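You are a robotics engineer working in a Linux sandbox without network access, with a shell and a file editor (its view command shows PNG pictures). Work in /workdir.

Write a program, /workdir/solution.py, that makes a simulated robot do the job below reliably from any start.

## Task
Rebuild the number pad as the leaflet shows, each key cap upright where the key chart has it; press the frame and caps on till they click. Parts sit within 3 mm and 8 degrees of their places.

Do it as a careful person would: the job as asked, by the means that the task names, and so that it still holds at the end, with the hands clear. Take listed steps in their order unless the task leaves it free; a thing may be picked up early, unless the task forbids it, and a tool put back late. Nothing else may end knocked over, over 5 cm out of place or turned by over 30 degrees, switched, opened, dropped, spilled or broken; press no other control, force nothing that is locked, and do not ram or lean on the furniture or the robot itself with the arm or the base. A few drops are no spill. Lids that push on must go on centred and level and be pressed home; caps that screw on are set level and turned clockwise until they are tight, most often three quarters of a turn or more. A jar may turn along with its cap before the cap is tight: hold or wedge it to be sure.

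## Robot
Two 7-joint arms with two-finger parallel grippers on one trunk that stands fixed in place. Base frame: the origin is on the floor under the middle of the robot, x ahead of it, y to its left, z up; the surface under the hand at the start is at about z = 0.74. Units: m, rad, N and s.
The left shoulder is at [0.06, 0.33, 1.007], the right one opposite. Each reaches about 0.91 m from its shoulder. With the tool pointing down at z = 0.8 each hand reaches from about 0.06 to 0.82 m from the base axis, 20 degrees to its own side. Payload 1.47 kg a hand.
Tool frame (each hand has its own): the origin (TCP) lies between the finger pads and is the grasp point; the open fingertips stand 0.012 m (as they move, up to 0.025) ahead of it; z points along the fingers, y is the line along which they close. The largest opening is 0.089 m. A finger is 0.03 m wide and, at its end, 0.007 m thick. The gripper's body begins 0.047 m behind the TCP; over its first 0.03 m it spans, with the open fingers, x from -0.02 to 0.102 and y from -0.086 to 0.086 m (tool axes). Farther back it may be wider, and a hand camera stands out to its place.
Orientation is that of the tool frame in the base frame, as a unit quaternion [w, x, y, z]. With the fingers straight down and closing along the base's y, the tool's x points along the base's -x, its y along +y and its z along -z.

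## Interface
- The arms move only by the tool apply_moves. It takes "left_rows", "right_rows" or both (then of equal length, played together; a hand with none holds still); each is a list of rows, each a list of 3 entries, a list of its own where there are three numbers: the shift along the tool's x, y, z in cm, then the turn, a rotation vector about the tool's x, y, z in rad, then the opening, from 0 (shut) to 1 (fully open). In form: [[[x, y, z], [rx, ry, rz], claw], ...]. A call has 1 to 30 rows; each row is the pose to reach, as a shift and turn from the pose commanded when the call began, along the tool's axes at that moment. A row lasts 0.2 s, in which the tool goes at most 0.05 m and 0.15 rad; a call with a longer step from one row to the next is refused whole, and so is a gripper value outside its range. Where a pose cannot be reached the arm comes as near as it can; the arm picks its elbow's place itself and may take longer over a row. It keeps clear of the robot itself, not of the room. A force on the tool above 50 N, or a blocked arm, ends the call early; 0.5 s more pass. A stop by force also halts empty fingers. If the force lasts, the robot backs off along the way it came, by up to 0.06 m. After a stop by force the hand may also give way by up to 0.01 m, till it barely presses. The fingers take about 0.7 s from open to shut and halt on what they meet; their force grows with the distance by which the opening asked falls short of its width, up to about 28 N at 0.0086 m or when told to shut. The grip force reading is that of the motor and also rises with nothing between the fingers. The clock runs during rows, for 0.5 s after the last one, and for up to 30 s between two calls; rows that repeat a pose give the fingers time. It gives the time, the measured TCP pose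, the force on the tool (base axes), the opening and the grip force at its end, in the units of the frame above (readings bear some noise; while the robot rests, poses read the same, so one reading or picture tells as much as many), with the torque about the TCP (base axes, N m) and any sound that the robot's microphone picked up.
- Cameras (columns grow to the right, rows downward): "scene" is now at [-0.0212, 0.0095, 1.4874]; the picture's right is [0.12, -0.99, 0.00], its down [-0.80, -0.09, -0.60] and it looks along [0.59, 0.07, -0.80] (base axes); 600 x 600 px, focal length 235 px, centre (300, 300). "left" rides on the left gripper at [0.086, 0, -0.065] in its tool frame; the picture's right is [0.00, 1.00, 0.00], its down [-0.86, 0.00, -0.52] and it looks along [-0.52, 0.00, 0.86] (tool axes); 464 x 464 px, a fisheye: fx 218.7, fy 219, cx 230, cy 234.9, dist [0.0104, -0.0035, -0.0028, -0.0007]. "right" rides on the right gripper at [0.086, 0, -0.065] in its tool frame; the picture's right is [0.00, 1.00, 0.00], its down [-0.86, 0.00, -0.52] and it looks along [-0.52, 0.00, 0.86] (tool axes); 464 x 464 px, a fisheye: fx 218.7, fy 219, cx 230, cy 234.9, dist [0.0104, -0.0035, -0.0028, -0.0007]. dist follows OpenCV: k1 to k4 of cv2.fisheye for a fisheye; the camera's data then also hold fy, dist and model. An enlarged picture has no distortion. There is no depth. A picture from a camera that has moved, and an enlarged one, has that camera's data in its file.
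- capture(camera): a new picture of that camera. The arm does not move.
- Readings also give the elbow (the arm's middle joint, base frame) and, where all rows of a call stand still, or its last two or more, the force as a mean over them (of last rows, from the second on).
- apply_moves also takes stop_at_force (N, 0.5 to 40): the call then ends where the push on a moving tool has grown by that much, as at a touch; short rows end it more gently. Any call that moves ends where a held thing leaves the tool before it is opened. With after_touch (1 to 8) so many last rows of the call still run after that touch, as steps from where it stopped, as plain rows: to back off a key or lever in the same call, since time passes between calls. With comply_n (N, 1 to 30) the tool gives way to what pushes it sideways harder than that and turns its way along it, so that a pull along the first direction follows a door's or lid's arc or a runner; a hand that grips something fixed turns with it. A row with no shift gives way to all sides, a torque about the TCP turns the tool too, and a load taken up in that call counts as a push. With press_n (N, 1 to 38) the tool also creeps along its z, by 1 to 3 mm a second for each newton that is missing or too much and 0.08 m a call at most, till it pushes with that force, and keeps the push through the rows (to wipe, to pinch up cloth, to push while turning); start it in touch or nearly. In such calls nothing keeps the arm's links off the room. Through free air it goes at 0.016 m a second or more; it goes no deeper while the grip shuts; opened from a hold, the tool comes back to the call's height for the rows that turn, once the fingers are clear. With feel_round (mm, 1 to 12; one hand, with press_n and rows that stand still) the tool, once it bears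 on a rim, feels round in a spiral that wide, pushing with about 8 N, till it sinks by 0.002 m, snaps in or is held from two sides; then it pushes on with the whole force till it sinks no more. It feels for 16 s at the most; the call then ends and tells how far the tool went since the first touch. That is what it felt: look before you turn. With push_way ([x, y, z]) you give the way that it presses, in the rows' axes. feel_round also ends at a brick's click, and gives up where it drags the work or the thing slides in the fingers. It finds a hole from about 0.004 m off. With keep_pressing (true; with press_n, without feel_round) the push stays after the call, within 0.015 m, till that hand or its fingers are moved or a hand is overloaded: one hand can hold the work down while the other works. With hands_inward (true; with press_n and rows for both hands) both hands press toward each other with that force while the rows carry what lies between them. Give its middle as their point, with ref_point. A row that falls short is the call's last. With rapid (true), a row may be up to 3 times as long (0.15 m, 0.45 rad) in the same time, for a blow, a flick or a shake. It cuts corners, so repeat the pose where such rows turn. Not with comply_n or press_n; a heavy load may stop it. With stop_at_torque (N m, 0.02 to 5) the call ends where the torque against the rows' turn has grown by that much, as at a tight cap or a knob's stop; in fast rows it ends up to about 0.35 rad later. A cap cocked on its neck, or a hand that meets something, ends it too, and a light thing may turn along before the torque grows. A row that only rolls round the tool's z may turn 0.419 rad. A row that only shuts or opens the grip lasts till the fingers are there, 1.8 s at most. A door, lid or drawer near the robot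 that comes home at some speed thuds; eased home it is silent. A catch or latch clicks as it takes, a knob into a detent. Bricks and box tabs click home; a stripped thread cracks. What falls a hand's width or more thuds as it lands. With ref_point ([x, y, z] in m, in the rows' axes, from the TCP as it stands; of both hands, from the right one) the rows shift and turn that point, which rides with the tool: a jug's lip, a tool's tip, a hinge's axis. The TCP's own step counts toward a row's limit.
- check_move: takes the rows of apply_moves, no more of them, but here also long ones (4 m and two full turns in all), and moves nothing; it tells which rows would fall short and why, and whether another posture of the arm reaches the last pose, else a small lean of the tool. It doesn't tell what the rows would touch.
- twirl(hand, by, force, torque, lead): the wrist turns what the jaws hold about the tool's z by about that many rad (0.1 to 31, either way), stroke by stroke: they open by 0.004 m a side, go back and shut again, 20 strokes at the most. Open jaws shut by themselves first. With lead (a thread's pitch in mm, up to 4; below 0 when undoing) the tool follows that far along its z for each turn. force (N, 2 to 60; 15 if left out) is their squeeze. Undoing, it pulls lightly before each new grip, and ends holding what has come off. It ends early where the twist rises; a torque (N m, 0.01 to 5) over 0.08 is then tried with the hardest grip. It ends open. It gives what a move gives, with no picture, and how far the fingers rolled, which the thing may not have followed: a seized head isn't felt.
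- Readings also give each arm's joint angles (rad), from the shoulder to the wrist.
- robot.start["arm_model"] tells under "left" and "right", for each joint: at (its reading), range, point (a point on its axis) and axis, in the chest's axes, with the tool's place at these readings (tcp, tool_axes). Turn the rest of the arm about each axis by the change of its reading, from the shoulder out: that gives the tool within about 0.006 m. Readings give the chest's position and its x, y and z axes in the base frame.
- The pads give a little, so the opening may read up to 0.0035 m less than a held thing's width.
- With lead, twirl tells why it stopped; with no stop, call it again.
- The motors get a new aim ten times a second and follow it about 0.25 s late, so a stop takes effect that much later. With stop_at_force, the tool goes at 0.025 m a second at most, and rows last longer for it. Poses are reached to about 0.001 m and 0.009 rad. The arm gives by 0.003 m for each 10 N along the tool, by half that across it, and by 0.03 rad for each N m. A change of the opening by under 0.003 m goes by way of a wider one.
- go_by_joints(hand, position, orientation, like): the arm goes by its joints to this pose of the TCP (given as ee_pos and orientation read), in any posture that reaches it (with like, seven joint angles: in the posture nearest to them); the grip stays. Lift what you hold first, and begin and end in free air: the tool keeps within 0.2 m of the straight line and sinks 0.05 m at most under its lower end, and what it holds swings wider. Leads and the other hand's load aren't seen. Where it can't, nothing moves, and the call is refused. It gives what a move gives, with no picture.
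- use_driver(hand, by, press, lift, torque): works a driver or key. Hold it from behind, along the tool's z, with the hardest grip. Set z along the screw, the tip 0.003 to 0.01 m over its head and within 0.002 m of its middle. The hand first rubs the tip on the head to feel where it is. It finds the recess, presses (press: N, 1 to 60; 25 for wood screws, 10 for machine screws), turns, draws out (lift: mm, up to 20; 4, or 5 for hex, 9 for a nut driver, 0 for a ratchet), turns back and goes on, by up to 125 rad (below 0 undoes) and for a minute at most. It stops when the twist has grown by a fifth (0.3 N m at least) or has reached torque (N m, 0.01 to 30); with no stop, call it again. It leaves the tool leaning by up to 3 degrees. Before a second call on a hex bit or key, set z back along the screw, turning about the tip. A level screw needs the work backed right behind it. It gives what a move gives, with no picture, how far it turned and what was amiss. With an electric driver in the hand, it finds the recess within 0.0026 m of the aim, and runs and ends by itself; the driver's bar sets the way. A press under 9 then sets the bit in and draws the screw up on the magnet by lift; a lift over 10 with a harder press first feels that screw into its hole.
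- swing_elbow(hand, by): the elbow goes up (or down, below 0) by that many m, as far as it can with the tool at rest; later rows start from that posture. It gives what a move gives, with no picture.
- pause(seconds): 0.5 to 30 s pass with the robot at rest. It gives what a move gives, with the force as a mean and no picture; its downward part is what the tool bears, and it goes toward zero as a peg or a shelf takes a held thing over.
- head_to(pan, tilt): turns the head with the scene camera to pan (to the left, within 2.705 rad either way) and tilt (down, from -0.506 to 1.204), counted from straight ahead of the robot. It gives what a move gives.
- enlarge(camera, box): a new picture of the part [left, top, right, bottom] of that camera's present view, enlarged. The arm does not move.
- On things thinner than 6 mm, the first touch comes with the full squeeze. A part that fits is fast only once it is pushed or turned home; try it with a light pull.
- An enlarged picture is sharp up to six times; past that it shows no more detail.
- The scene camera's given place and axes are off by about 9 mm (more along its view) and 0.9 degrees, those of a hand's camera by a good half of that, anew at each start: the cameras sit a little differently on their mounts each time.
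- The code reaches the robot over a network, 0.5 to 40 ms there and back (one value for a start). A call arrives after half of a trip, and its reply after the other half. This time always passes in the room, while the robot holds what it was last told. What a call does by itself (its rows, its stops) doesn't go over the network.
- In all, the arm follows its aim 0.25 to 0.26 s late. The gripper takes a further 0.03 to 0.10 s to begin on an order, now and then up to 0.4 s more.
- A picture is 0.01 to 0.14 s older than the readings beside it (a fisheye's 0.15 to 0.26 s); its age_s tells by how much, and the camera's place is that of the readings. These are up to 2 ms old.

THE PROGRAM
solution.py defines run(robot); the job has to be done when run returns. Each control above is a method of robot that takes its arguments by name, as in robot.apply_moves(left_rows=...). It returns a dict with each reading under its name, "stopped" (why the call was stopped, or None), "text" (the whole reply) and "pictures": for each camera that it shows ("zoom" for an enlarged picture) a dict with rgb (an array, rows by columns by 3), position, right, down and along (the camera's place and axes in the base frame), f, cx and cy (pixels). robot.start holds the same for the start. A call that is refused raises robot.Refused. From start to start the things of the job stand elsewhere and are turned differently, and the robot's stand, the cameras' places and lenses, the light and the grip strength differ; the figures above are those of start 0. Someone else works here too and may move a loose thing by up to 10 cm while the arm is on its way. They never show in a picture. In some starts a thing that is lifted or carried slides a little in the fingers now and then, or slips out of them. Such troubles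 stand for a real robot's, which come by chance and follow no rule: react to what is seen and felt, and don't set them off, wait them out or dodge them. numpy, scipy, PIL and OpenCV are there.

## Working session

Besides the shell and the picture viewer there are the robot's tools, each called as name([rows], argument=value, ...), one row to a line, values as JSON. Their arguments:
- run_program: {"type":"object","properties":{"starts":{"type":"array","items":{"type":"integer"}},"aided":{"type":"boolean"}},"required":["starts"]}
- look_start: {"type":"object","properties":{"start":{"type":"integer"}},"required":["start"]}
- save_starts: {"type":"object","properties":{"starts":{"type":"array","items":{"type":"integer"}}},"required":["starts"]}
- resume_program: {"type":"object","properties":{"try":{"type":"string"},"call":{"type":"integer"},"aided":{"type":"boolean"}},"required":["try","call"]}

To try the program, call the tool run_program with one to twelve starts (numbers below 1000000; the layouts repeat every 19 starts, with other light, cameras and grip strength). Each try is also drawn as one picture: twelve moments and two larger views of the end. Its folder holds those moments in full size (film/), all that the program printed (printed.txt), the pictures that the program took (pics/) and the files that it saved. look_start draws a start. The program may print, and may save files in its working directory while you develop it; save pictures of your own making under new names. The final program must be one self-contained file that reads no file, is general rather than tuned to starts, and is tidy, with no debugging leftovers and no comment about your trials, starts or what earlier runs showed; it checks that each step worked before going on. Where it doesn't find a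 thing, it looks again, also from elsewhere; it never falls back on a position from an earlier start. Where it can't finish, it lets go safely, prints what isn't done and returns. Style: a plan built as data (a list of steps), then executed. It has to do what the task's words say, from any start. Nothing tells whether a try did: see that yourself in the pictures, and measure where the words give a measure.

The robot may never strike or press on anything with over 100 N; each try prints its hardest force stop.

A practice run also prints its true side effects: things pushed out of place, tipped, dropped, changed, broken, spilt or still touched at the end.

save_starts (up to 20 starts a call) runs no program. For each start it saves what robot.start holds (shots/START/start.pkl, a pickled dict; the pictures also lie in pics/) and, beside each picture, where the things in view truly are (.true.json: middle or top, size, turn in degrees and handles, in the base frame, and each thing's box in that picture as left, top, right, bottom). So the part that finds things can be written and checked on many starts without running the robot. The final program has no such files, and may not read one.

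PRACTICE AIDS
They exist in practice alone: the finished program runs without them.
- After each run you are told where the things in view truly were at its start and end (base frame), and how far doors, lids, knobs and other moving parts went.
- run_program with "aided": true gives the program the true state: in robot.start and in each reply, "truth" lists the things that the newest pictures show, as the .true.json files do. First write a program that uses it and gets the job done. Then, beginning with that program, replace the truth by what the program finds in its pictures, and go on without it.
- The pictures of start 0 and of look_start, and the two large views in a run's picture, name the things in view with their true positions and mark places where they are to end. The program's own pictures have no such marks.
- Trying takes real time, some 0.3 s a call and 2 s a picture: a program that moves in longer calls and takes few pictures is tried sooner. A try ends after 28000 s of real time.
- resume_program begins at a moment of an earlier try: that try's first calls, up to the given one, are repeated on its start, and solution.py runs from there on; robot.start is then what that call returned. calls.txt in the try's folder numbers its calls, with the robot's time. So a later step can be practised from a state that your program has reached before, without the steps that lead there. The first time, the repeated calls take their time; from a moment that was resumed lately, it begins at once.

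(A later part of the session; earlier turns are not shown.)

```bash
cd /workdir && cat dev/p1*.py dev/p2*.py
```

```text
"""Rebuilds the number pad: switch board onto the case, frame on top, then the thirteen key caps.

Everything is found with the hand cameras. Poses are 4 x 4 matrices in the base frame, lowered so
that the bench top is z = 0. A part's own frame has its origin under its middle and y toward NUM.
"""
import itertools
from collections import Counter, namedtuple
from functools import lru_cache

import cv2
import numpy as np
from numpy.linalg import inv, norm
from scipy import ndimage, optimize, spatial
from scipy.spatial.transform import Rotation

MM = 0.001
UP = np.array([0.0, 0.0, 1.0])
DOWN = np.diag([-1.0, 1.0, -1.0])  # tool axes with the fingers straight down


class Trouble(Exception):
    """A step did not come out as it should have."""


# ---------------------------------------------------------------------------------------- geometry

def pose(place=(0, 0, 0), axes=None):
    matrix = np.eye(4)
    matrix[:3, 3] = place
    if axes is not None:
        matrix[:3, :3] = axes
    return matrix


def turn(*vector):
    return cv2.Rodrigues(np.array(vector, float))[0]


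def turn_of(matrix):
    return Rotation.from_matrix(matrix[:3, :3]).as_rotvec()


def lying(x, y, yaw, z=0.0):
    return pose((x, y, z), turn(0, 0, yaw))


def raised(matrix, by):
    return pose(UP * by) @ matrix


def backed(tool, height):
    """The tool drawn back along its fingers till it stands that much higher."""
    return tool @ pose(UP * height / tool[2, 2])


def mapped(matrix, points):
    return points @ matrix[:3, :3].T + matrix[:3, 3]


def heading(vector):
    return np.arctan2(vector[1], vector[0])


def wrap(angle):
    return (angle + np.pi) % (2 * np.pi) - np.pi


def unit(vectors):
    return vectors / (norm(vectors, axis=-1, keepdims=True) + 1e-12)


def apart(one, other):
    """Distance and angle between two poses."""
    between = inv(one) @ other
    return norm(between[:3, 3]), norm(turn_of(between))


def tool_at(x, y, z, lean_x, lean_y, yaw):
    """The tool pointing down, rolled by yaw and then leaned about the base's x and y."""
    return pose((x, y, z), turn(lean_x, lean_y, 0) @ turn(0, 0, yaw) @ DOWN)


def tool_numbers(tool):
    """The inverse of tool_at."""
    axis = np.cross(-UP, tool[:3, 2])
    lean = unit(axis) * np.arctan2(norm(axis), -tool[2, 2])
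    return np.r_[tool[:3, 3], lean[:2], heading(-turn(*-lean) @ tool[:3, 0])]


def tool_way(start, goal, step, swing=0.12):
    """Poses along the straight way to the goal, no farther apart than step and swing."""
    first = tool_numbers(start)
    change = tool_numbers(goal) - first
    change[5] = wrap(change[5])
    count = int(max(norm(change[:3]) / step, norm(change[3:]) / swing)) + 1
    return [tool_at(*first + change * (i + 1) / count) for i in range(count)]


def box(width, length, bottom, top, x=0.0, y=0.0):
    """Lower and upper corner of a box whose measures are given in mm."""
    return np.array([[x - width / 2, y - length / 2, bottom], [x + width / 2, y + length / 2, top]]) * MM


def widened(block, by):
    return block + np.outer([-by, by], [1, 1, 0])


def corners(block):
    return np.array(list(itertools.product(*block.T)))


def skin(blocks):
    """Points spread over the faces of the boxes."""
    points = []
    for low, high in blocks:
        counts = np.clip((high - low) // (5 * MM) + 2, 2, np.maximum(7, (high - low) // (12 * MM))).astype(int)
        grid = np.stack(np.meshgrid(*map(np.linspace, low, high, counts)), -1).reshape(-1, 3)
        points.append(grid[((grid == low) | (grid == high)).any(1)])
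    return np.vstack(points)


def distance_to(points, frame, block):
    """How near the points come to a box that stands in that frame."""
    local = mapped(inv(frame), points)
    return norm(local - np.clip(local, *block), axis=1).min()


def hidden(points, eye, frame, blocks):
    """Which points the boxes, standing in that frame, hide from the eye."""
    start = mapped(inv(frame), eye)
    way = (mapped(inv(frame), points) - start)[:, None, None] + 1e-9
    cuts = (np.array(blocks) - start) / way
    enters, leaves = cuts.min(2).max(2), cuts.max(2).min(2)
    return ((enters < leaves) & (enters > 0) & (enters < 1 - 1.2 * MM / norm(way[:, 0], axis=2))).any(1)



# ------------------------------------------------------------------------------------------ shapes

MAT, CREAM, BROWN, STEEL = (100, 148, 128), (220, 218, 195), (112, 80, 64), (170, 170, 170)
SLATE, BLACK, WHITE = (72, 72, 78), (35, 35, 35), (235, 235, 228)

LEGENDS = {  # outlines in tenths of a mm: x y x y ..., with a slash between rings
    "7": "-14 -34 -15 -23 -10 -6 12 33 8 35 -26 36 -27 45 -25 47 26 46 26 33 6 -1 -1 -32",
    "8": "-3 12 6 13 11 20 10 32 2 37 -7 35 -12 27 -10 17/-5 -26 7 -24 12 -16 12 -4 3 3 -8 2 -14 -7 -13 -18/-3 -35"
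         " -22 -28 -27 -21 -29 -12 -25 -1 -15 8 -25 20 -24 35 -15 43 0 46 15 43 24 34 24 19 14 8 24 -2 27 -14 24 "
         "-23 18 -30",
    "9": "-2 3 6 5 13 15 10 29 1 36 -11 31 -14 20 -11 10/-4 -35 -19 -30 -26 -19 -17 -16 -6 -24 2 -24 10 -16 13 -2 "
         "9 0 -4 -6 -16 -3 -24 5 -27 22 -25 32 -19 40 1 46 13 43 21 35 26 22 27 3 23 -17 18 -26 8 -33/26 -55 23 "
         "-57 -26 -56 -28 -51 -24 -48 21 -49",
    "4": "-16 -7 6 -5 6 29 0 25 -17 -1/10 -35 7 -32 5 -19 -29 -17 -31 -8 2 43 6 46 17 47 21 42 20 -3 24 -7 30 -8 "
         "32 -14 30 -17 22 -19 19 -34",
    "5": "-18 -31 -26 -23 -28 -16 -18 -14 -9 -22 2 -24 10 -18 13 -6 9 3 2 7 -16 2 -26 4 -23 45 22 46 24 41 21 36 "
         "-9 36 -12 18 -10 16 -1 18 12 17 22 10 28 -5 24 -22 16 -30 7 -34 -5 -35",
    "6": "-1 -25 7 -23 13 -10 10 1 1 6 -8 3 -13 -5 -10 -18/0 -35 -13 -32 -22 -23 -26 -12 -28 8 -25 24 -18 37 -9 44"
         " 4 46 18 41 24 30 13 28 6 35 -3 35 -11 27 -14 12 -11 10 3 16 14 14 25 3 27 -11 19 -29/27 -54 23 -58 -25 "
         "-57 -28 -52 -23 -48 24 -49",
    "1": "26 -35 -26 -33 -25 -25 -10 -25 -6 -20 -5 30 -10 32 -22 25 -26 26 -24 34 -6 46 5 46 9 44 8 -21 12 -25 27 "
         "-26",
    "2": "23 -35 -29 -33 -26 -18 5 12 11 21 9 30 1 35 -8 34 -15 25 -26 26 -23 37 -14 44 9 45 19 40 24 33 25 20 21 "
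         "11 -11 -19 -7 -23 23 -24 26 -27",
    "3": "-8 -34 -21 -29 -29 -14 -17 -12 -4 -24 3 -23 10 -19 12 -13 10 -5 4 0 -8 2 -9 9 7 15 11 28 6 34 0 36 -8 34"
         " -16 26 -25 27 -27 31 -16 43 4 46 18 41 24 33 24 19 12 7 24 -4 26 -17 22 -26 14 -32",
    "0": "-2 -25 8 -18 12 3 10 29 1 36 -10 31 -14 15 -13 -14 -8 -23/-4 -35 -15 -31 -23 -22 -27 -9 -28 11 -21 37 "
         "-12 44 0 46 14 42 21 34 25 20 26 0 22 -18 16 -28 6 -34",
    "+": "-4 -25 -8 -21 -9 2 -34 5 -36 16 -32 19 -10 20 -7 45 4 47 8 43 8 21 33 18 35 7 32 4 9 3 7 -21 5 -24",
    "DEL": "-41 -7 -33 -6 -27 2 -29 13 -38 18 -45 14 -45 -4/52 -13 26 -12 27 24 34 22 35 -5 52 -7 54 -10/-11 -13 -12"
           " 23 17 24 16 19 -3 16 -1 9 14 9 16 4 -1 2 -4 -4 0 -7 17 -8 18 -13/-52 -13 -52 23 -36 25 -24 20 -18 7 -23"
           " -8 -31 -13",
    "ENTER": "113 11 117 8 135 8 141 14 141 21 134 27 115 27/-6 -27 -9 24 -13 27 -27 28 -29 35 -25 38 25 37 26 28 11 "
             "27 7 24 6 -24 3 -28/-38 -26 -54 -26 -78 14 -81 -25 -85 -28 -92 -26 -92 37 -76 36 -51 -4 -49 35 -45 38 "
             "-38 37/101 -27 98 -23 99 36 138 37 150 32 155 23 156 15 144 -3 156 -27 144 -27 128 -4 117 -3 112 -6 111 "
             "-26/86 -27 35 -26 36 37 76 38 86 36 86 30 82 27 49 25 51 12 81 10 84 3 80 0 52 0 48 -4 48 -12 53 -17 85 "
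             "-18 88 -21/-105 -27 -156 -26 -156 37 -109 38 -105 36 -108 28 -142 26 -141 12 -112 11 -107 6 -111 1 -139 "
             "0 -143 -3 -143 -12 -139 -17 -105 -18 -103 -21",
}


class Shape:
    """What a part looks like: coloured boxes, the outlines that show clearly, and a printed legend.

    Pictures are compared with it in the plane at the height face, within its window.
    """

    def __init__(self, face, window, boxes, outlines, holes=(), legend="", ink=BLACK):
        self.face, self.window = face * MM, np.array(window) * MM
        self.boxes, self.outlines, self.holes, self.ink = boxes, outlines, holes, ink
        self.legend = [np.array(ring.split(), float).reshape(-1, 2) * 0.1 * MM for ring in legend.split("/") if ring]
        self.blocks = np.array([block for block, _ in boxes if block[1, 2] > block[0, 2]])
        self.bounds = np.array([self.blocks[:, 0].min(0), self.blocks[:, 1].max(0)])
        self.size = self.bounds[1] - self.bounds[0]
        self.skin = skin([self.bounds])

    def carrying(self, other, offset):
        """This shape with another one standing on it."""
        return Shape(max(self.face, other.face + offset[2] if not other.legend else 0) / MM, self.window / MM,
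                     self.boxes + [(block + offset, colour) for block, colour in other.boxes],
                     self.outlines + [block + offset for block in other.outlines],
                     [*self.holes, *(block + offset for block in other.holes)])

    def edges(self, eye):
        """Points on the edges that stand out when seen from there, and the level direction across each."""
        points, across = [], []
        for (low, high), outward in [(block, 1) for block in self.outlines] + [(block, -1) for block in self.holes]:
            for axis, side in itertools.product((0, 1), (-1, 1)):
                normal, along = np.eye(3)[axis] * side, np.eye(3)[1 - axis]
                middle = (low + high + normal * (high - low)) / 2
                middle[2] = low[2] if outward * normal @ (eye - middle) > 0 else high[2]
                half = max(0.33 * (high - low) @ along, (high - low) @ along / 2 - 7 * MM)
                spots = np.linspace(-half, half, int(np.clip(half / 2 / MM, 10 if self.legend else 3, 24)))
                points += list(middle + np.outer(spots, along))
                across += [normal] * len(spots)
        return np.array(points), np.array(across)

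    def drawn(self, eye, scale):
        """The window as it would look from there, in pixels of that size."""
        size = np.round(self.window / scale).astype(int)
        picture = np.full((3 * size[1], 3 * size[0], 3), MAT, np.uint8)

        def pixels(points):
            flat = eye + (points - eye) * (self.face - eye[2]) / (points[:, 2:] - eye[2])
            return np.round(3 * (flat[:, :2] / scale + size / 2) - 0.5).astype(np.int32)

        for block, colour in sorted(self.boxes[-1:] if self.legend else self.boxes, key=lambda item: item[0][1, 2]):
            outline = pixels(corners(block))
            cv2.fillConvexPoly(picture, cv2.convexHull(outline), np.multiply(colour, 0.7).tolist())
            cv2.fillConvexPoly(picture, cv2.convexHull(outline[1::2].copy()), colour)
        if self.legend:
            cv2.fillPoly(picture, [pixels(np.insert(ring, 2, self.face, 1)) for ring in self.legend], self.ink)
        return cv2.GaussianBlur(cv2.resize(picture, size, interpolation=cv2.INTER_AREA).astype(np.float32), (0, 0), 0.7)


def cap_shape(key, colour=CREAM, ink=BLACK, width=18):
    steps = [box(width - 3.9 * part, 18 - 3.9 * part, 0, 4.5 + 8.5 * part) for part in np.linspace(0, 1, 4)]
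    return Shape(13, (width - 5, 13), [(step, colour) for step in steps], [steps[0], box(width - 3.9, 14.1, 13, 13)],
                 legend=LEGENDS[key], ink=ink)


CHART = [["7", "8", "9"], ["4", "5", "6"], ["1", "2", "3"], ["0", "+", "DEL"], ["ENTER"]]
STEMS = {key: (19.6 * (column - (len(keys) - 1) / 2), 58.3 - 29.64 * row)
         for row, keys in enumerate(CHART) for column, key in enumerate(keys)}
PLATE = box(52.1, 136.2, 17.7, 17.7, y=-2.1)
LABEL = box(45.9, 13.9, 25, 25, y=81)
COLLARS = [box(7.6, 6.5, 11.5, 11.5, *stem) for stem in STEMS.values()]

SHAPES = {
    "case": Shape(17.7, (96, 198), [(box(86, 188, 0, 17.6), BROWN), (PLATE, STEEL),
                                    (box(27, 5, 17.7, 17.7, y=-84.6), (175, 155, 130))],
                  [box(85.4, 187, 0, 17.2), PLATE]),
    "board": Shape(8, (69, 170), [(box(59, 160, 0, 5.2), SLATE), *((collar, WHITE) for collar in COLLARS),
                                  *((box(14, 14, 5.2, 11, *stem), BLACK) for stem in STEMS.values()),
                                  *((box(4.4, 4.4, 11, 18, *stem), CREAM) for stem in STEMS.values())],
                   [box(58.6, 159.5, 0, 5.2), *COLLARS]),
    "frame": Shape(12.8, (96, 198), [(box(12.2, 188.2, 0, 12.8, x=-37), CREAM), (box(12.2, 188.2, 0, 12.8, x=37), CREAM),
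                                     (box(62, 23.2, 0, 12.8, y=-82.5), CREAM), (box(62, 25.1, 0, 12.8, y=81.55), CREAM),
                                     (box(54, 23, 12.8, 24.9, y=81), CREAM), (LABEL, (140, 115, 100))],
                   [box(86.2, 188.2, 0, 12.8), LABEL], [box(61.8, 139.9, 0, 12.8, y=-0.95)]),
    **{key: cap_shape(key) for key in "7894561230"},
    "+": cap_shape("+", (120, 122, 132), WHITE),
    "DEL": cap_shape("DEL", (190, 45, 48), WHITE),
    "ENTER": cap_shape("ENTER", (230, 125, 50), WHITE, width=57),
}
SEATS = {"board": np.array([0, 0, 18]) * MM, "frame": np.array([0, 0, 18]) * MM,
         **{key: np.array([*stem, 31]) * MM for key, stem in STEMS.items()}}


@lru_cache
def pad_with(names):
    """The case with these parts fitted to it."""
    return pad_with(names[:-1]).carrying(SHAPES[names[-1]], SEATS[names[-1]]) if names else SHAPES["case"]
```

```bash
cd /workdir && cat dev/p3*.py
```

```text
# ------------------------------------------------------------------------------------------- hands

BENCH_LEVEL = 0.74  # roughly; each hand then feels for it
OPEN = 0.0884
REACH = 0.636  # shoulder to wrist, a little short of a straight arm
WRIST_RANGE = 2.98


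def tip_length(gap):
    """How far the fingertips stand ahead of the TCP: they swing forward as they close."""
    return np.interp(gap, np.array([0, 8, 18, 27, 40, 62, 75, 88.4]) * MM,
                     np.array([23.7, 24.5, 24.9, 24.6, 23.7, 20.2, 16.8, 12]) * MM)


def gripper_blocks(gap):
    """Fingers, links and body as boxes in the tool frame."""
    half, tip = gap / 2 / MM, tip_length(gap) / MM
    blocks = [box(40, 2 * max(60, half + 42), -77, -45), box(76, 124, -150, -70), box(110, 110, -300, -150)]
    for side in (-1, 1):
        blocks += [box(30, 7, tip - 20, tip, y=side * (half + 3.5)),
                   box(30, 14, tip - 42, tip - 20, y=side * (half + 7)),
                   box(36, 38, -45, tip - 42, y=side * (half + 14))]
    return blocks


@lru_cache
def gripper_skin(gap):
    return skin(gripper_blocks(gap) + [box(32, 36, -100, -47, x=86)])


def camera_pose(picture):
    axes = np.array([picture["right"], picture["down"], picture["along"]], float).T
    return pose(picture["position"], Rotation.from_matrix(axes).as_matrix())


class Hand:
    """One arm with its gripper and camera."""

    def __init__(self, robot, side):
        self.robot, self.side = robot, side
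        self.sign = 1 if side == "left" else -1
        self.level = BENCH_LEVEL
        self.opening = OPEN
        self.held = self.grip = None  # the shape in the fingers and its pose in the tool frame
        self.clicks = 0
        self.settled = True
        self.read(robot.start)
        self.aim = self.tool
        self.lens = robot.start["pictures"][side]
        self.given_mount = self.mount = inv(self.reading) @ camera_pose(self.lens)
        self.rest = tool_at(0.28, 0.27 * self.sign, 0.46, 0, 0, np.pi)

        model = robot.start["arm_model"][side]
        chest = raised(pose(robot.start["chest position"], np.transpose(robot.start["chest axes"])), -BENCH_LEVEL)
        self.pivots = mapped(chest, np.array(model["point"]))
        self.axes = unit(np.array(model["axis"]) @ chest[:3, :3].T)
        self.model_joints = np.array(model["at"])
        self.model_tool = chest @ pose(model["tcp"], Rotation.from_matrix(np.transpose(model["tool_axes"])).as_matrix())
        self.shoulder = self.pivots[1]

    def read(self, reply):
        w, x, y, z = reply[f"{self.side}_orientation"]
        self.reading = pose(reply[f"{self.side}_ee_pos"], Rotation.from_quat([x, y, z, w]).as_matrix())
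        self.gap = reply[f"{self.side}_finger_gap"]
        self.joints = np.array(reply[f"{self.side}_joint angles"])
        self.loaded = norm(reply[f"{self.side}_wrist_force"]) > 3.5
        self.stopped = reply.get("stopped")
        heard = " ".join(line for line in reply["text"].splitlines() if line.startswith("heard"))
        self.clicks += heard.count("snap") - heard.count("pop")  # a pop is a catch letting go again
        return reply

    @property
    def tool(self):
        return raised(self.reading, -self.level)

    @property
    def resting(self):
        return apart(self.tool, self.rest)[0] < 0.02

    def forward(self, joints):
        """The tool's pose at these joint angles, with a point on each joint's axis and its direction."""
        matrix, pivots, axes = np.eye(4), [], []
        for pivot, axis, angle in zip(self.pivots, self.axes, joints - self.model_joints):
            pivots.append(mapped(matrix, pivot))
            axes.append(matrix[:3, :3] @ axis)
            rotation = turn(*axis * angle)
            matrix = matrix @ pose(pivot - rotation @ pivot, rotation)
        return matrix @ self.model_tool, np.array(pivots), np.array(axes)

    def stretch(self, tool):
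        """Distance from the shoulder to the wrist with the tool at that pose."""
        out = tool[:3, 3] - 0.247 * tool[:3, 2] - self.shoulder
        return norm(out - 0.076 * unit(out - out @ tool[:3, 2] * tool[:3, 2]))

    def reaches(self, tool, spare=0.0):
        """Whether the arm can take this pose, away from its own base and from the other hand."""
        if (self.stretch(tool) > REACH - spare or norm(tool[:2, 3] - self.shoulder[:2]) < 0.22
                or norm(tool[:2, 3] - self.rest[:2, 3] * [1, -1]) < 0.17):
            return False
        joints = self.posture(tool)
        return joints is not None and abs(joints[6]) < WRIST_RANGE

    def inward(self, point):
        """The level direction from the point toward the shoulder."""
        return unit((self.shoulder - point) * [1, 1, 0])

    def within_reach(self, tool, inward=0.0):
        """The pose drawn toward the shoulder by that much, and farther if the arm is too short for it."""
        nearer = [pose(self.inward(tool[:3, 3]) * by) @ tool for by in np.arange(inward, 0.3, 0.005)]
        return next((tool for tool in nearer if self.stretch(tool) <= REACH), nearer[-1])

    def skin(self):
        """Points on the hand and on what it holds, in the tool frame."""
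        own = gripper_skin(round(self.gap, 3))
        return own if self.held is None else np.vstack([own, mapped(self.grip, self.held.skin)])

    def screens(self):
        """What the hand puts in the way of its own camera."""
        own = [(self.tool, gripper_blocks(self.gap))]
        return own if self.held is None else own + [(self.tool @ self.grip, self.held.blocks)]

    def posture(self, tool):
        """Joint angles for that pose with the elbow up and a little inward, away from the room; or None."""
        out = tool[:3, 3] - 0.247 * tool[:3, 2] - self.shoulder
        twist = np.clip(3.3 * (0.36 - norm(out[:2])), -0.5, 0.4)
        joints = np.array([-self.sign * heading(out) - twist, 2.5 * (norm(out[:2]) - 0.4), twist, 1.8, 0, 1.1, 0])
        free = [0, 1, 3, 4, 5]
        for _ in range(25):
            now, pivots, axes = self.forward(joints)
            miss = np.r_[tool[:3, 3] - now[:3, 3], 0.3 * np.cross(now[:3, 2], tool[:3, 2])]
            if norm(miss) < 0.2 * MM:
                joints[6] = turn_of(tool @ inv(now)) @ axes[6]
                return joints
            swing = axes - np.outer(axes @ now[:3, 2], now[:3, 2])
            effect = np.c_[np.cross(axes, now[:3, 3] - pivots), 0.3 * swing][free]
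            step = np.linalg.lstsq(effect.T, miss, rcond=None)[0]
            joints[free] += step / max(1, np.abs(step).max() / 0.4)
        return None

    def hop(self, goal, joints):
        """Goes to the goal by its joints, into that posture."""
        x, y, z, w = Rotation.from_matrix(goal[:3, :3]).as_quat().tolist()
        reply = self.read(self.robot.go_by_joints(hand=self.side, position=(goal[:3, 3] + UP * self.level).tolist(),
                                                  orientation=[w, x, y, z], like=joints.tolist()))
        self.aim, self.settled = (self.tool if reply["stopped"] else goal), False
        if reply["stopped"]:
            raise Trouble(f"the {self.side} arm {reply['stopped']}")

    def move(self, goal, step=0.04, opening=None, stop=None):
        """Goes straight to the goal in rows of that length. Tells whether it got there."""
        self.opening = self.opening if opening is None else min(opening, OPEN)
        self.settled = False
        guard = {} if stop is None else {"stop_at_force": stop}
        way = tool_way(self.aim, goal, step)
        for first in range(0, len(way), 30):
            stage = way[first:first + 30]
            rows = [[(row[:3, 3] * 100).tolist(), turn_of(row).tolist(), float(self.opening / OPEN)]
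                    for row in inv(self.aim) @ stage]
            self.read(self.robot.apply_moves(**{f"{self.side}_rows": rows}, **guard))
            distance, angle = apart(stage[-1], self.tool)
            astray = self.stopped or distance > 6 * MM or angle > 0.05
            # The motors' aim lies between what was asked and what is read; under load the arm gives.
            share, off = (0 if self.loaded and not self.stopped else 1 if astray else 0.5), inv(stage[-1]) @ self.tool
            self.aim = stage[-1] @ pose(off[:3, 3] * share, turn(*turn_of(off) * share))
            if astray:
                return False
        return True

    def go(self, goal, **how):
        if not self.move(goal, **how) and (self.stopped or self.loaded or not self.move(goal, **how)):
            raise Trouble(f"the {self.side} hand did not get to where it was going")

    def push(self, goal, force):
        """Goes down to the goal and as much farther as it takes to push with that force."""
        self.move(raised(goal, -(3 + 0.4 * force) * MM), step=1.5 * MM, stop=force)
        self.settle()

    def feel_round(self, force):
        """Bears down and circles till what it holds sinks in, then pushes with that force."""
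        rows = [[[0, 0, 0], [0, 0, 0], float(self.opening / OPEN)]] * 5
        self.read(self.robot.apply_moves(**{f"{self.side}_rows": rows}, press_n=force, feel_round=3))
        self.aim, self.settled = self.tool, False
        self.settle()

    def align(self, goal, within=0.55 * MM):
        """Goes to a near goal and corrects for the friction in the joints."""
        for _ in range(4):
            self.go(goal, step=8 * MM)
            if norm((self.tool - goal)[:2, 3]) < within and abs((self.tool - goal)[2, 3]) < 2 * within:
                break

    def set_fingers(self, opening):
        self.move(self.aim, opening=opening)
        self.settle()

    def settle(self):
        if not self.settled:
            self.read(self.robot.pause(seconds=0.5))
            self.settled = True

    def photograph(self, points, widest=2.0):
        """An enlarged picture that just shows these points, as far as the tangent of their angle is under widest."""
        self.settle()
        local = mapped(inv(self.tool @ self.mount), points)
        flat = np.clip(local[:, :2] / np.maximum(local[:, 2:], MM), -widest, widest)
        half = max(np.ptp(flat, axis=0).max() / 2 + 0.01, 0.14)
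        middle = np.clip((flat.min(0) + flat.max(0)) / 2, half - widest - 0.01, widest + 0.01 - half)
        wanted = np.arctan([middle - half, middle + half])
        angles = wanted.copy()
        for _ in range(12):  # the picture will hold all of the fisheye's box, whose corners reach farther out
            grid = np.stack(np.meshgrid(*np.linspace(*angles, 9).T), -1).reshape(-1, 2)
            shown = unit(grid) * np.tan(np.minimum(norm(grid, axis=1, keepdims=True), 1.4))
            angles += 0.5 * (wanted - np.arctan([shown.min(0), shown.max(0)]))
        pixels = np.clip(angles * self.lens["f"] + [self.lens["cx"], self.lens["cy"]], 0, self.lens["rgb"].shape[0])
        return View(self, self.robot.enlarge(camera=self.side, box=pixels.ravel().tolist())["pictures"]["zoom"])


class View:
    """An enlarged picture together with the state of the hand that took it."""

    def __init__(self, hand, picture):
        self.hand, self.gap = hand, hand.gap
        self.rgb = picture["rgb"].astype(np.float32)
        self.focus, self.centre = picture["f"], np.array([picture["cx"], picture["cy"]]) - 0.25
        self.reading = hand.reading.copy()  # the camera's axes are given more finely than the tool's
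        self.reading[:3, :3] = (camera_pose(picture) @ inv(hand.given_mount))[:3, :3]

    @property
    def tool(self):
        return raised(self.reading, -self.hand.level)

    @property
    def camera(self):
        return self.tool @ self.hand.mount

    def grain(self, frame):
        """How wide a pixel is at the frame's origin."""
        return max((inv(self.camera) @ frame)[2, 3], 0.05) / self.focus

    def colours(self, points):
        """The colours seen at a grid of points; NaN outside the picture."""
        local = mapped(inv(self.camera), points)
        pixels = (local[..., :2] / np.maximum(local[..., 2:], 1e-6) * self.focus + self.centre).astype(np.float32)
        return cv2.remap(self.rgb, np.clip(pixels, -9, 9999), None, cv2.INTER_CUBIC, borderValue=(np.nan,) * 3)

    def projection(self, frame):
        """The 3 x 4 matrix that takes points in that frame to pixels."""
        lens = np.array([[self.focus, 0, self.centre[0]], [0, self.focus, self.centre[1]], [0, 0, 1]])
        return lens @ (inv(self.camera) @ frame)[:3]

    def plan(self, frame, size, scale):
        """The picture laid out flat on the frame's xy plane: size pixels of that scale round its origin."""
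        mapping = self.projection(frame @ pose([*((1 - size) / 2 * scale), 0], np.eye(3) * scale))
        smooth = cv2.blur(self.rgb, (int(scale / self.grain(frame)) // 2 * 2 + 1,) * 2)
        return cv2.warpPerspective(smooth, mapping[:, [0, 1, 3]], size, borderValue=cv2.mean(self.rgb),
                                   flags=cv2.INTER_LINEAR | cv2.WARP_INVERSE_MAP)
```

```bash
cd /workdir && cat dev/p4.py dev/p5.py dev/p5b.py
```

```text
# ------------------------------------------------------------------------------------------ vision

ON_BENCH = np.array([5 * MM, 5 * MM, 0.01 * MM, 1e-4, 1e-4, 0.2])  # how far each of six freedoms may stray
ANYHOW = np.array([0.02, 0.02, 0.02, 0.1, 0.1, 0.2])
VIVID = 3 * np.eye(3) - 2 / 3  # hue tells more than brightness
ALL_ROUND = np.radians(np.arange(0, 360, 9))
NEARLY = np.radians([-6, -3, 0, 3, 6])
SQUARELY = np.radians(np.add.outer([0, 90, 180, 270], [-6, 0, 6])).ravel()

Match = namedtuple("Match", "score name place")


def likeness(picture, pattern):
    """Normalised correlation of the logarithms of the colours, for each place of the pattern in the picture."""
    picture, pattern = (cv2.transform(np.log(colours + 25), VIVID) for colours in (picture, pattern))
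    picture, pattern = picture - picture.mean((0, 1)), pattern - pattern.mean((0, 1))
    rows, columns = pattern.shape[:2]
    sums, squares = (cv2.blur(layer, (columns, rows), anchor=(0, 0))[:1 - rows, :1 - columns]
                     for layer in (picture, picture ** 2))
    spread = np.maximum(squares - sums ** 2, 0).mean(2) + 0.002
    return cv2.matchTemplate(picture, pattern, cv2.TM_CCORR) / pattern.size / np.sqrt(spread * pattern.var())


def search(view, shapes, guess, span, turns, scale):
    """The best match within span of the guess for each of the named shapes and turns, best first."""
    found, margin = [], int(span / scale)
    for angle in turns:
        frame, plans = guess @ lying(0, 0, angle), {}
        for name, shape in shapes.items():
            pattern = shape.drawn(mapped(inv(frame), view.camera[:3, 3]), scale)
            size = (pattern.shape[1] + 2 * margin, pattern.shape[0] + 2 * margin)
            if size not in plans:
                plans[size] = view.plan(frame @ pose(UP * shape.face), np.array(size), scale)
            _, best, _, where = cv2.minMaxLoc(likeness(plans[size], pattern))
            found.append(Match(best, name, frame @ pose([*(np.subtract(where, margin) * scale), 0])))
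    return sorted(found, key=lambda match: -match.score)


def fit(view, shape, guess, reach, freedom=ON_BENCH, screens=()):
    """Moves the shape till its edges lie on those in the picture.

    Gives the pose and the share of the unhidden edges that agree with it. Screens are (frame, boxes) in the way.
    """
    eye = view.camera[:3, 3]
    points, across = shape.edges(mapped(inv(guess), eye))
    seen = ~hidden(mapped(guess, points), eye, guess, shape.blocks)
    for frame, blocks in screens:
        seen &= ~hidden(mapped(guess, points), eye, frame, blocks)
    points, across = points[seen], across[seen]
    fine = 0.3 * MM + 0.6 * view.grain(guess)
    change, found, steps = np.zeros(6), guess, np.linspace(-1.5, 1.5, 31)
    for width in [*np.geomspace(max(reach, fine), fine, 5), fine] if len(points) > 15 else []:
        profiles = view.colours(mapped(found, points[:, None] + across[:, None] * steps[:, None] * 1.5 * width))
        slopes = norm(ndimage.gaussian_filter1d(profiles, 1.5, axis=1, order=1), axis=2)
        inside = np.isfinite(slopes).all(1)
        slopes = np.nan_to_num(slopes) * inside[:, None]
        peaks = (slopes >= ndimage.maximum_filter1d(slopes, 3, axis=1)) * slopes * np.exp(-steps ** 2)
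        peak = peaks[:, 1:-1].argmax(1) + 1
        before, at, after = (slopes[np.arange(len(peak)), peak + i] for i in (-1, 0, 1))
        offsets = (steps[peak] + 0.05 * (after - before) / np.maximum(2 * at - before - after, 1e-3)) * 1.5 * width
        strong = np.minimum(at / 1.0, 1) * (peaks[:, 1:-1].max(1) > 0)
        normals = unit(np.cross(np.cross(UP, across), points - mapped(inv(found), eye)))
        effect = np.c_[normals, np.cross(points, normals)]
        misses = np.clip(offsets, -3 * width, 3 * width) * (normals * across).sum(1)
        step = np.zeros(6)
        for loose in (1.0, 0.6, 0.4):
            weights = strong / (1 + ((misses - effect @ step) / (loose * width)) ** 2) ** 2 / (1.5 * fine) ** 2
            step = np.linalg.solve(effect.T * weights @ effect + np.diag(freedom ** -2),
                                   effect.T * weights @ misses - change / freedom ** 2)
        change += step
        found = guess @ pose(change[:3], turn(*change[3:]))
        share = (strong * (np.abs(misses - effect @ step) < fine)).sum() / max(inside.sum(), 16)
    return (found, share) if len(points) > 15 else (guess, 0.0)


def recognise(view, shapes, guess, span, turns, freedom=ON_BENCH, screens=()):
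    """Which of the shapes lies near the guess, and exactly where; None if none of them does."""
    printed = all(shape.legend for shape in shapes.values())
    scale = 0.4 * MM if printed else 1.5 * MM
    rough, tried, fitted = search(view, shapes, guess, span, turns, scale), [], []
    for score, name, place in rough:
        if score < max(rough[0].score - 0.15, 0.3) or len(tried) == 6:
            break
        if not any(name == other.name and apart(place, other.place)[1] < 0.6 for other in tried):
            tried.append(Match(score, name, place))
            place, share = fit(view, shapes[name], place, 2.5 * scale, freedom, screens)
            score = search(view, {name: shapes[name]}, place, 0.6 * scale, [0], scale / 2)[0].score
            if share > 0.55 and score > (0.75 if printed else 0.4):
                fitted.append(Match(score + share * (0.2 if printed else 1), name, place))
    return max(fitted, key=lambda match: match.score, default=None)


def mount_from(hand, views, places):
    """The camera's true place on the hand, the case's pose and the worst miss, from where views show the case."""
    marks = corners(box(70, 160, 17.7, 17.7))[::2]
    rays = np.array([mapped(inv(view.camera) @ found, marks) for view, found in zip(views, places)])

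    def mount(numbers):
        return hand.given_mount @ pose(numbers[:3], turn(*numbers[3:6]))

    def misses(numbers):
        placed = np.array([mapped(inv(view.tool @ mount(numbers)) @ lying(*numbers[6:]), marks) for view in views])
        across = (unit(placed) - unit(rays)) * norm(rays, axis=2, keepdims=True)
        return np.r_[across.ravel() / (0.3 * MM), numbers[:3] / 0.01, numbers[3:6] / 0.01]

    start = np.r_[np.zeros(6), places[0][:2, 3], heading(places[0][:, 0])]
    best = optimize.least_squares(misses, start, x_scale=0.01, loss="soft_l1")
    return mount(best.x), lying(*best.x[6:]), np.abs(best.fun[:-6]).max() * 0.3 * MM


# ------------------------------------------------------------------------------------------- bench

CELL = 2.5 * MM
CORNER = np.array([0.31, -0.52, 0.0])  # of the mapped part of the bench
CELLS = np.array([256, 416])
TALL, LOW = 0.30, 0.04  # heights allowed for the leaflets and walls, and for other things lying about


class Bench:
    """What is known of the bench: where the parts lie, and what else is in the way."""

    def __init__(self, shapes=SHAPES):
        self.shapes = dict(shapes)  # the case's shape grows as parts are fitted to it
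        self.places = {}
        self.seen_free = np.zeros(CELLS[::-1], bool)
        self.bare = np.zeros(CELLS[::-1])  # how far round each cell nothing but the mat was seen
        self.room = np.full((1, 1, 1), 1.0)

    @staticmethod
    def covered(view):
        """The cells in which this view shows something other than the mat, or nothing."""
        grid = np.stack(np.meshgrid(*map(np.arange, CELLS), [0]), -1)[:, :, 0] * CELL + CORNER
        red, green, blue = np.log(np.maximum(view.colours(grid), 0) + 8).transpose(2, 0, 1)
        near = norm(grid[..., :2] - view.camera[:2, 3] + [0.08, 0], axis=2) < 0.2
        hues = np.stack([green - red, green - blue], -1)
        mat = np.nanmedian(hues[near], axis=0)
        return ~(np.abs(hues - mat) < [0.17, 0.22]).all(2)

    def outlines(self, view, names):
        """The cells that these parts hide in the view."""
        mask, eye = np.zeros(CELLS[::-1], np.uint8), view.camera[:3, 3]
        for name in names:
            for block in self.shapes[name].blocks:
                points = mapped(self.places[name], corners(widened(block, 3 * MM)))
                flat = eye + (points - eye) * eye[2] / (eye[2] - points[:, 2:])
                cv2.fillConvexPoly(mask, cv2.convexHull(np.round((flat - CORNER)[:, :2] / CELL).astype(np.int32)), 1)
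        return mask > 0

    @staticmethod
    def blobs(mask):
        """Middle and reach of each patch of the mask that could be a cap or a few of them."""
        labels, _ = ndimage.label(ndimage.binary_opening(mask, np.ones((4, 4))))
        patches = [np.argwhere(labels == label)[:, ::-1] * CELL + CORNER[:2] for label in range(1, labels.max() + 1)]
        spans = [norm(patch - patch.mean(0), axis=1).max() for patch in patches]
        return [(patch.mean(0), span) for patch, span in zip(patches, spans) if 7 * MM < span < 0.055]

    @staticmethod
    def wipe(mask, spot, span):
        rows, columns = np.indices(mask.shape)
        mask[np.hypot(columns * CELL + CORNER[0] - spot[0], rows * CELL + CORNER[1] - spot[1]) < span + CELL] = False

    def enter(self, view):
        """Notes where this view shows the bench to be free of foreign things."""
        covered = self.covered(view)
        self.seen_free |= ~covered | self.outlines(view, self.places)
        room = ndimage.distance_transform_edt(~ndimage.binary_opening(covered, np.ones((3, 3)))) * CELL
        self.bare = np.maximum(self.bare, room)

    def bare_spots(self, near):
        """Points with bare mat all round them, nearest first."""
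        spots = np.argwhere(self.bare > 0.04)[::7, ::-1] * CELL + CORNER[:2]
        return spots[np.argsort(norm(spots - near, axis=1))]

    def map_room(self):
        """Works out the distance to the nearest foreign thing for the space above the bench.

        Whatever runs out of the map at the back or the sides is tall, and leans back if it faces the robot.
        """
        things = ndimage.binary_opening(~self.seen_free, np.ones((4, 4)))
        broad, _ = ndimage.label(ndimage.binary_opening(things, np.ones((10, 10))))
        tall = np.isin(broad, np.setdiff1d(np.r_[broad[0], broad[-1], broad[:, -25:].ravel()], [0]))
        depth = np.cumsum(np.maximum.accumulate(tall, axis=1), axis=1) * CELL
        things &= ndimage.binary_dilation(ndimage.binary_opening(things, np.ones((7, 7))), iterations=3)
        heights = np.where(depth > 0, np.minimum(3.7 * depth, TALL), things * LOW)
        heights = ndimage.maximum_filter(heights, (2, 2))[::2, ::2].T
        levels = np.arange(0, TALL + 0.06, 2 * CELL)
        self.room = ndimage.distance_transform_edt(levels >= heights[..., None]) * 2 * CELL - CELL

    def room_at(self, points):
        cells = np.clip(np.round((points - CORNER) / (2 * CELL)).astype(int), 0, np.array(self.room.shape) - 1)
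        return self.room[tuple(cells.T)].min()

    def clearance(self, points, *besides):
        """How near the points come to a part other than those named; foreign things count as 4 mm nearer."""
        nearest = self.room_at(points) - 4 * MM
        points = points[points[:, 2] < 0.08]
        for name, place in self.places.items():
            if name not in besides and len(points):
                nearest = min(nearest, distance_to(points, place, self.shapes[name].bounds))
        return nearest


# ------------------------------------------------------------------------------------ fallen parts

GRID = 0.5 * MM
TINTS = np.array([[1 / 3, 1 / 3, 1 / 3], [-1, 1, 0], [0, 1, -1]])  # brightness and two hues, from log colours


def tints(colours):
    return np.log(np.maximum(colours, 0) + 12.0) @ TINTS.T


class Terrain:
    """Height and colour of the known parts round a point, as seen from straight above."""

    def __init__(self, bench, middle, half=0.2):
        self.corner, size = middle[:2] - half, int(2 * half / GRID)
        self.heights, self.labels = np.zeros((size, size), np.float32), np.zeros((size, size), np.uint8)
        pieces = [(mapped(place, corners(block)), colour)
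                  for name, place in bench.places.items() for block, colour in bench.shapes[name].boxes]
        self.colours = [MAT, *sorted({colour for _, colour in pieces})]
        for points, colour in sorted(pieces, key=lambda piece: piece[0][:, 2].max()):
            outline = cv2.convexHull(np.round((points[:, :2] - self.corner) / GRID * 16).astype(np.int32))
            cv2.fillConvexPoly(self.heights, outline, points[:, 2].max(), shift=4)
            cv2.fillConvexPoly(self.labels, outline, self.colours.index(colour), shift=4)
        self.cores = ndimage.minimum_filter(self.heights, 5)

    def under(self, points, layer):
        cells = np.clip((points[..., :2] - self.corner) / GRID + 0.5, 0, len(layer) - 1).astype(int)
        return layer[cells[..., 1], cells[..., 0]]

    def seen_in(self, view):
        """For each pixel of the view, the height and the label of what it should show."""
        heights, labels = np.zeros(view.rgb.shape[:2], np.float32), np.zeros(view.rgb.shape[:2], np.uint8)
        for level in np.arange(MM, self.heights.max() + MM / 2, MM):
            cut = np.where(self.heights > level - MM / 2, self.labels, 0).astype(np.uint8)
            cut = cv2.warpPerspective(cut, view.projection(pose((*self.corner, level), np.eye(3) * GRID))[:, [0, 1, 3]],
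                                      heights.shape[::-1], flags=cv2.INTER_NEAREST)
            heights[cut > 0], labels[cut > 0] = level, cut[cut > 0]
        for block in gripper_blocks(view.gap)[3:]:
            pixels = np.c_[corners(widened(block, 2 * MM)), np.ones(8)] @ view.projection(view.tool).T
            cv2.fillConvexPoly(heights, cv2.convexHull((pixels[:, :2] / pixels[:, 2:]).astype(np.int32)), 1.0)
        return heights, labels


def evidence(views, terrain, colour):
    """For each view, the height of what each pixel should show, and how much rather it looks like this colour."""
    heights, labels = map(np.array, zip(*map(terrain.seen_in, views)))
    seen = tints(np.array([cv2.GaussianBlur(view.rgb, (0, 0), 0.7) for view in views]))
    step, low = np.array([0.15, 0.04, 0.04]), np.array([2.4, -2, -1])
    bins = np.clip((seen - low) / step, 0, [23, 74, 74]).astype(int)
    common = max(set(terrain.colours) & {MAT, CREAM}, key=sum)
    light = np.median(seen[(labels == terrain.colours.index(common)) & (heights < 1)], axis=0) - tints(np.array(common))
    expected = tints(np.array(colour))
    spread = np.array([0.4, *[0.06 + 0.2 * norm(expected[1:])] * 2])
    likely = np.exp(-(((seen - expected - light) / spread) ** 2).sum(-1) / 2) / (spread.prod() * (2 * np.pi) ** 1.5)
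    odds = np.zeros(labels.shape, np.float32)
    for label, other in enumerate(terrain.colours):
        where = (labels == label) & (heights < 1)
        if other != colour and where.any():
            counts = np.zeros((24, 75, 75))
            np.add.at(counts, tuple(bins[where].T), 1 / where.sum() / step.prod())
            usual = ndimage.gaussian_filter(counts, 1)[tuple(bins[where].T)]
            odds[where] = np.clip(np.log((likely[where] + 0.05) / (usual + 0.05)), -1.5, 1.5)
    return heights, odds
```

```bash
cd /workdir && cat dev/p6.py
```

```text
# ------------------------------------------------------------------------------------------- grips

Grip = namedtuple("Grip", "tool width opening rank final")  # final: it also suits fitting the part to the pad
Pick = namedtuple("Pick", "cost hand grip")
KEYS = list(STEMS)
ALONG, ACROSS = (0, np.pi), (np.pi / 2, -np.pi / 2)  # the fingers close along the part's y, or along its x
LOOK, LIFT = 0.085, 0.035  # how far above a part the hand stands to look at it, and to carry it


def grip_at(x, y, low, yaw, width, play, rank, lean=0.0, final=True):
    """A grip in the part's frame, in mm: the fingertips come down to low, leaning about their line of closing."""
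    axes = turn(0, 0, yaw) @ DOWN @ turn(0, lean, 0)
    shift = min(10, 25 * abs(lean))  # leaning fingers hold with their lower corner
    tips = np.array([x, y, low + (15 - shift) * abs(np.sin(lean))]) + np.sign(axes[2, 0]) * shift * axes[:, 0]
    tool = pose(tips * MM - tip_length(width * MM) * axes[:, 2], axes)
    return Grip(tool, width * MM, min((width + play) * MM, OPEN), rank + 4 * abs(lean), final and not lean)


@lru_cache
def grips(name):
    """The ways to hold a part."""
    leans = [0.15, -0.15, 0.3, -0.3, 0.45, -0.45, 0.6, -0.6, 0.75, -0.75]
    if name in KEYS:
        # The fingers keep off the cap's left neighbour, and high enough to clear the row behind.
        shifts = (5, 7) if any(name in row[1:] for row in CHART) else (0, -5, 5)
        low, width = 8 if name in CHART[0] else 6, 16.5
        sides = [(yaw, 18) for yaw in ALONG] + [(yaw, SHAPES[name].size[0] / MM) for yaw in ACROSS]
        return ([grip_at(x, 0, low, yaw, width, 18 - width + play, order / 4 + (play < 12))
                 for order, x in enumerate(shifts) for yaw in ALONG for play in (12, 7)]
                + [grip_at(x * np.cos(yaw), x * np.sin(yaw), 2, yaw, width, play, bool(x) + (play < 12), lean, False)
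                   for yaw, width in sides for play in (12, 7)
                   for x in (0, 7, -7) for lean in [0, *leans[:2 if x else None]]])
    low, width, spots = {"case": (2, 86, (0, 10, -10)), "board": (1, 59, (0, 20, -20, 40, -40)),
                         "frame": (3, 86.2, (0, 20, -20, 40, -40))}[name]
    found = [grip_at(0, y, low, yaw, width, 11, abs(y) / 20, lean) for y in spots for yaw in ACROSS for lean in [0, *leans[:6]]]
    if name == "frame":
        found += [grip_at(0, 81, 15, yaw, 54, 12, 2.5, lean) for yaw in ACROSS for lean in [0, *leans[:6]]]
    return found


class Planner:
    """Chooses hands, grips, free spots and ways from what is known of the bench."""

    def __init__(self, bench, hands):
        self.bench, self.hands = bench, hands
        self.failures = Counter()  # by hand and grip

    def room_for(self, hand, tool, opening, heights, *besides, spare=4 * MM):
        """The clearance of the hand on its way down to that pose from these heights; negative if it can't go there."""
        stops = [backed(tool, height) for height in heights]
        if not all(hand.reaches(stop, spare) for stop in (stops[0], stops[-1])):
            return -1.0
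        points = gripper_skin(round(opening, 3))
        if mapped(tool, points[points[:, 2] < -0.02])[:, 2].min() < 8 * MM:
            return -1.0
        return min(self.bench.clearance(mapped(stop, points), *besides) for stop in stops)

    def room_to_pick(self, hand, name, grip, place):
        return self.room_for(hand, place @ grip.tool, grip.opening, (0, 0.012, 0.035, LOOK), name)

    def room_to_fit(self, hand, name, grip, case, spare=4 * MM):
        seat = case @ pose(SEATS[name])
        return self.room_for(hand, seat @ grip.tool, grip.opening, (0, LIFT), "case", name, spare=spare)

    def picks(self, name, place, final):
        """The ways to take the part from that place, best first; if final, those that can also fit it."""
        ranked = []
        for hand, grip in itertools.product(self.hands, grips(name)):
            if final and not grip.final:
                continue
            room = self.room_to_pick(hand, name, grip, place)
            if final and room > 0:
                room = min(room, self.room_to_fit(hand, name, grip, self.bench.places["case"]))
            if room > 1.5 * MM:
                cost = (grip.rank + 15 * MM / room + 25 * max(0, hand.stretch(place @ grip.tool) - 0.58)
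                        + 0.5 * hand.resting + self.failures[hand, id(grip)])
                ranked.append(Pick(cost, hand, grip))
        return sorted(ranked, key=lambda pick: pick.cost)

    def presser(self, spot):
        """A hand, and the pose in which its shut fingertips rest on that spot of the pad."""
        for lean in (0, 0.1, 0.2):
            options = [(hand, pose(spot[:3, 3], turn(*np.cross(UP, hand.inward(spot[:3, 3])) * lean))
                        @ tool_at(0, 0, tip_length(0), 0, 0, heading(spot[:, 0]) + yaw))
                       for hand in self.hands for yaw in ALONG]
            for hand, tool in sorted(options, key=lambda option: option[0].resting * 4 + apart(option[0].tool, option[1])[1]):
                if self.room_for(hand, tool, 0, (0, 0.04), "case") > 0:
                    return hand, tool
        raise Trouble("no hand can press there")

    def handy(self, name, place):
        """Whether the part would be easy to take from there and fit."""
        return any(pick.cost < 2.5 for pick in self.picks(name, place, final=True))

    def workable(self, case, names, spare):
        """Whether all these parts could be fitted with the case lying there."""
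        return all(any(self.room_to_fit(hand, name, grip, case, spare) > 4 * MM
                       for grip in grips(name) if grip.final and grip.rank < 1 for hand in self.hands) for name in names)

    def free_spots(self, name, near, *besides):
        """Places for the part with a margin round it, nearest first."""
        grid = np.stack(np.meshgrid(np.arange(0.38, 0.72, 0.01), np.arange(-0.32, 0.33, 0.01)), -1).reshape(-1, 2)
        for spot in grid[np.argsort(norm(grid - near[:2, 3], axis=1))]:
            place = lying(*spot, heading(near[:, 0]))
            room = self.bench.clearance(mapped(place, self.bench.shapes[name].skin), name, *besides)
            if room > (0.027 if name in KEYS else 0.018):
                yield place

    def spot_for(self, name, near, hand, grip, suits):
        """The nearest free spot that suits and where this hand can set the part down with this grip; or None."""
        return next((spot for spot in self.free_spots(name, near)
                     if self.room_to_pick(hand, name, grip, spot) > 5 * MM and suits(spot)), None)

    def way(self, hand, goal):
        """Postures to go through to the goal: the lowest way that keeps clear of everything."""
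        last, points = hand.posture(goal), hand.skin()
        if last is None:
            raise Trouble(f"a pose is out of the {hand.side} arm's reach")

        def clearance(joints):
            return min(self.bench.clearance(body := mapped(hand.forward(joints)[0], points)), body[:, 2].min())

        def above(tool, joints, level, inward):
            found = hand.posture(hand.within_reach(raised(tool, max(0, level - tool[2, 3])), inward * (tool[0, 3] > 0.5)))
            return found if found is None else np.r_[found[:6], np.clip(joints[6] + wrap(found[6] - joints[6]), -3, 3)]

        need = min(0.014, clearance(hand.joints), clearance(last)) - 3 * MM
        for level, inward in [(0, 0), (0.09, 0), (0.12, 0), (0.17, 0), (0.17, 0.1), (0.26, 0.1), (0.37, 0), (0.37, 0.15)]:
            stops = [hand.joints, above(hand.tool, hand.joints, level, inward), above(goal, last, level, inward), last]
            way = None if any(stop is None for stop in stops) else self.hops(hand, stops)
            if way is not None and all(
                    clearance(joints) > need for one, other in zip([hand.joints] + way, way)
                    for joints in np.linspace(one, other, 3 + int(np.abs(other - one) @ [25, 25, 20, 20, 10, 10, 6]))):
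                return way
        raise Trouble(f"there is no clear way for the {hand.side} hand")

    @staticmethod
    def hops(hand, stops):
        """Cuts the legs between the postures so short that the joints keep the tool near the straight line."""
        way = []
        for one, other in zip(stops, stops[1:]):
            start, end = hand.forward(one)[0], hand.forward(other)[0]
            if apart(start, end)[0] < 4 * MM and abs(one[6] - other[6]) < 0.05 and apart(start, end)[1] < 0.05:
                continue
            between = tool_way(start, end, 0.14 if min(start[2, 3], end[2, 3]) < 0.14 else 0.35, np.inf)
            for tool, roll in zip(between, np.linspace(one[6], other[6], len(between) + 1)[1:]):
                joints = hand.posture(tool)
                if joints is None:
                    return None
                way.append(np.r_[joints[:6], roll])
        return way[:-1] + [stops[-1]]
```

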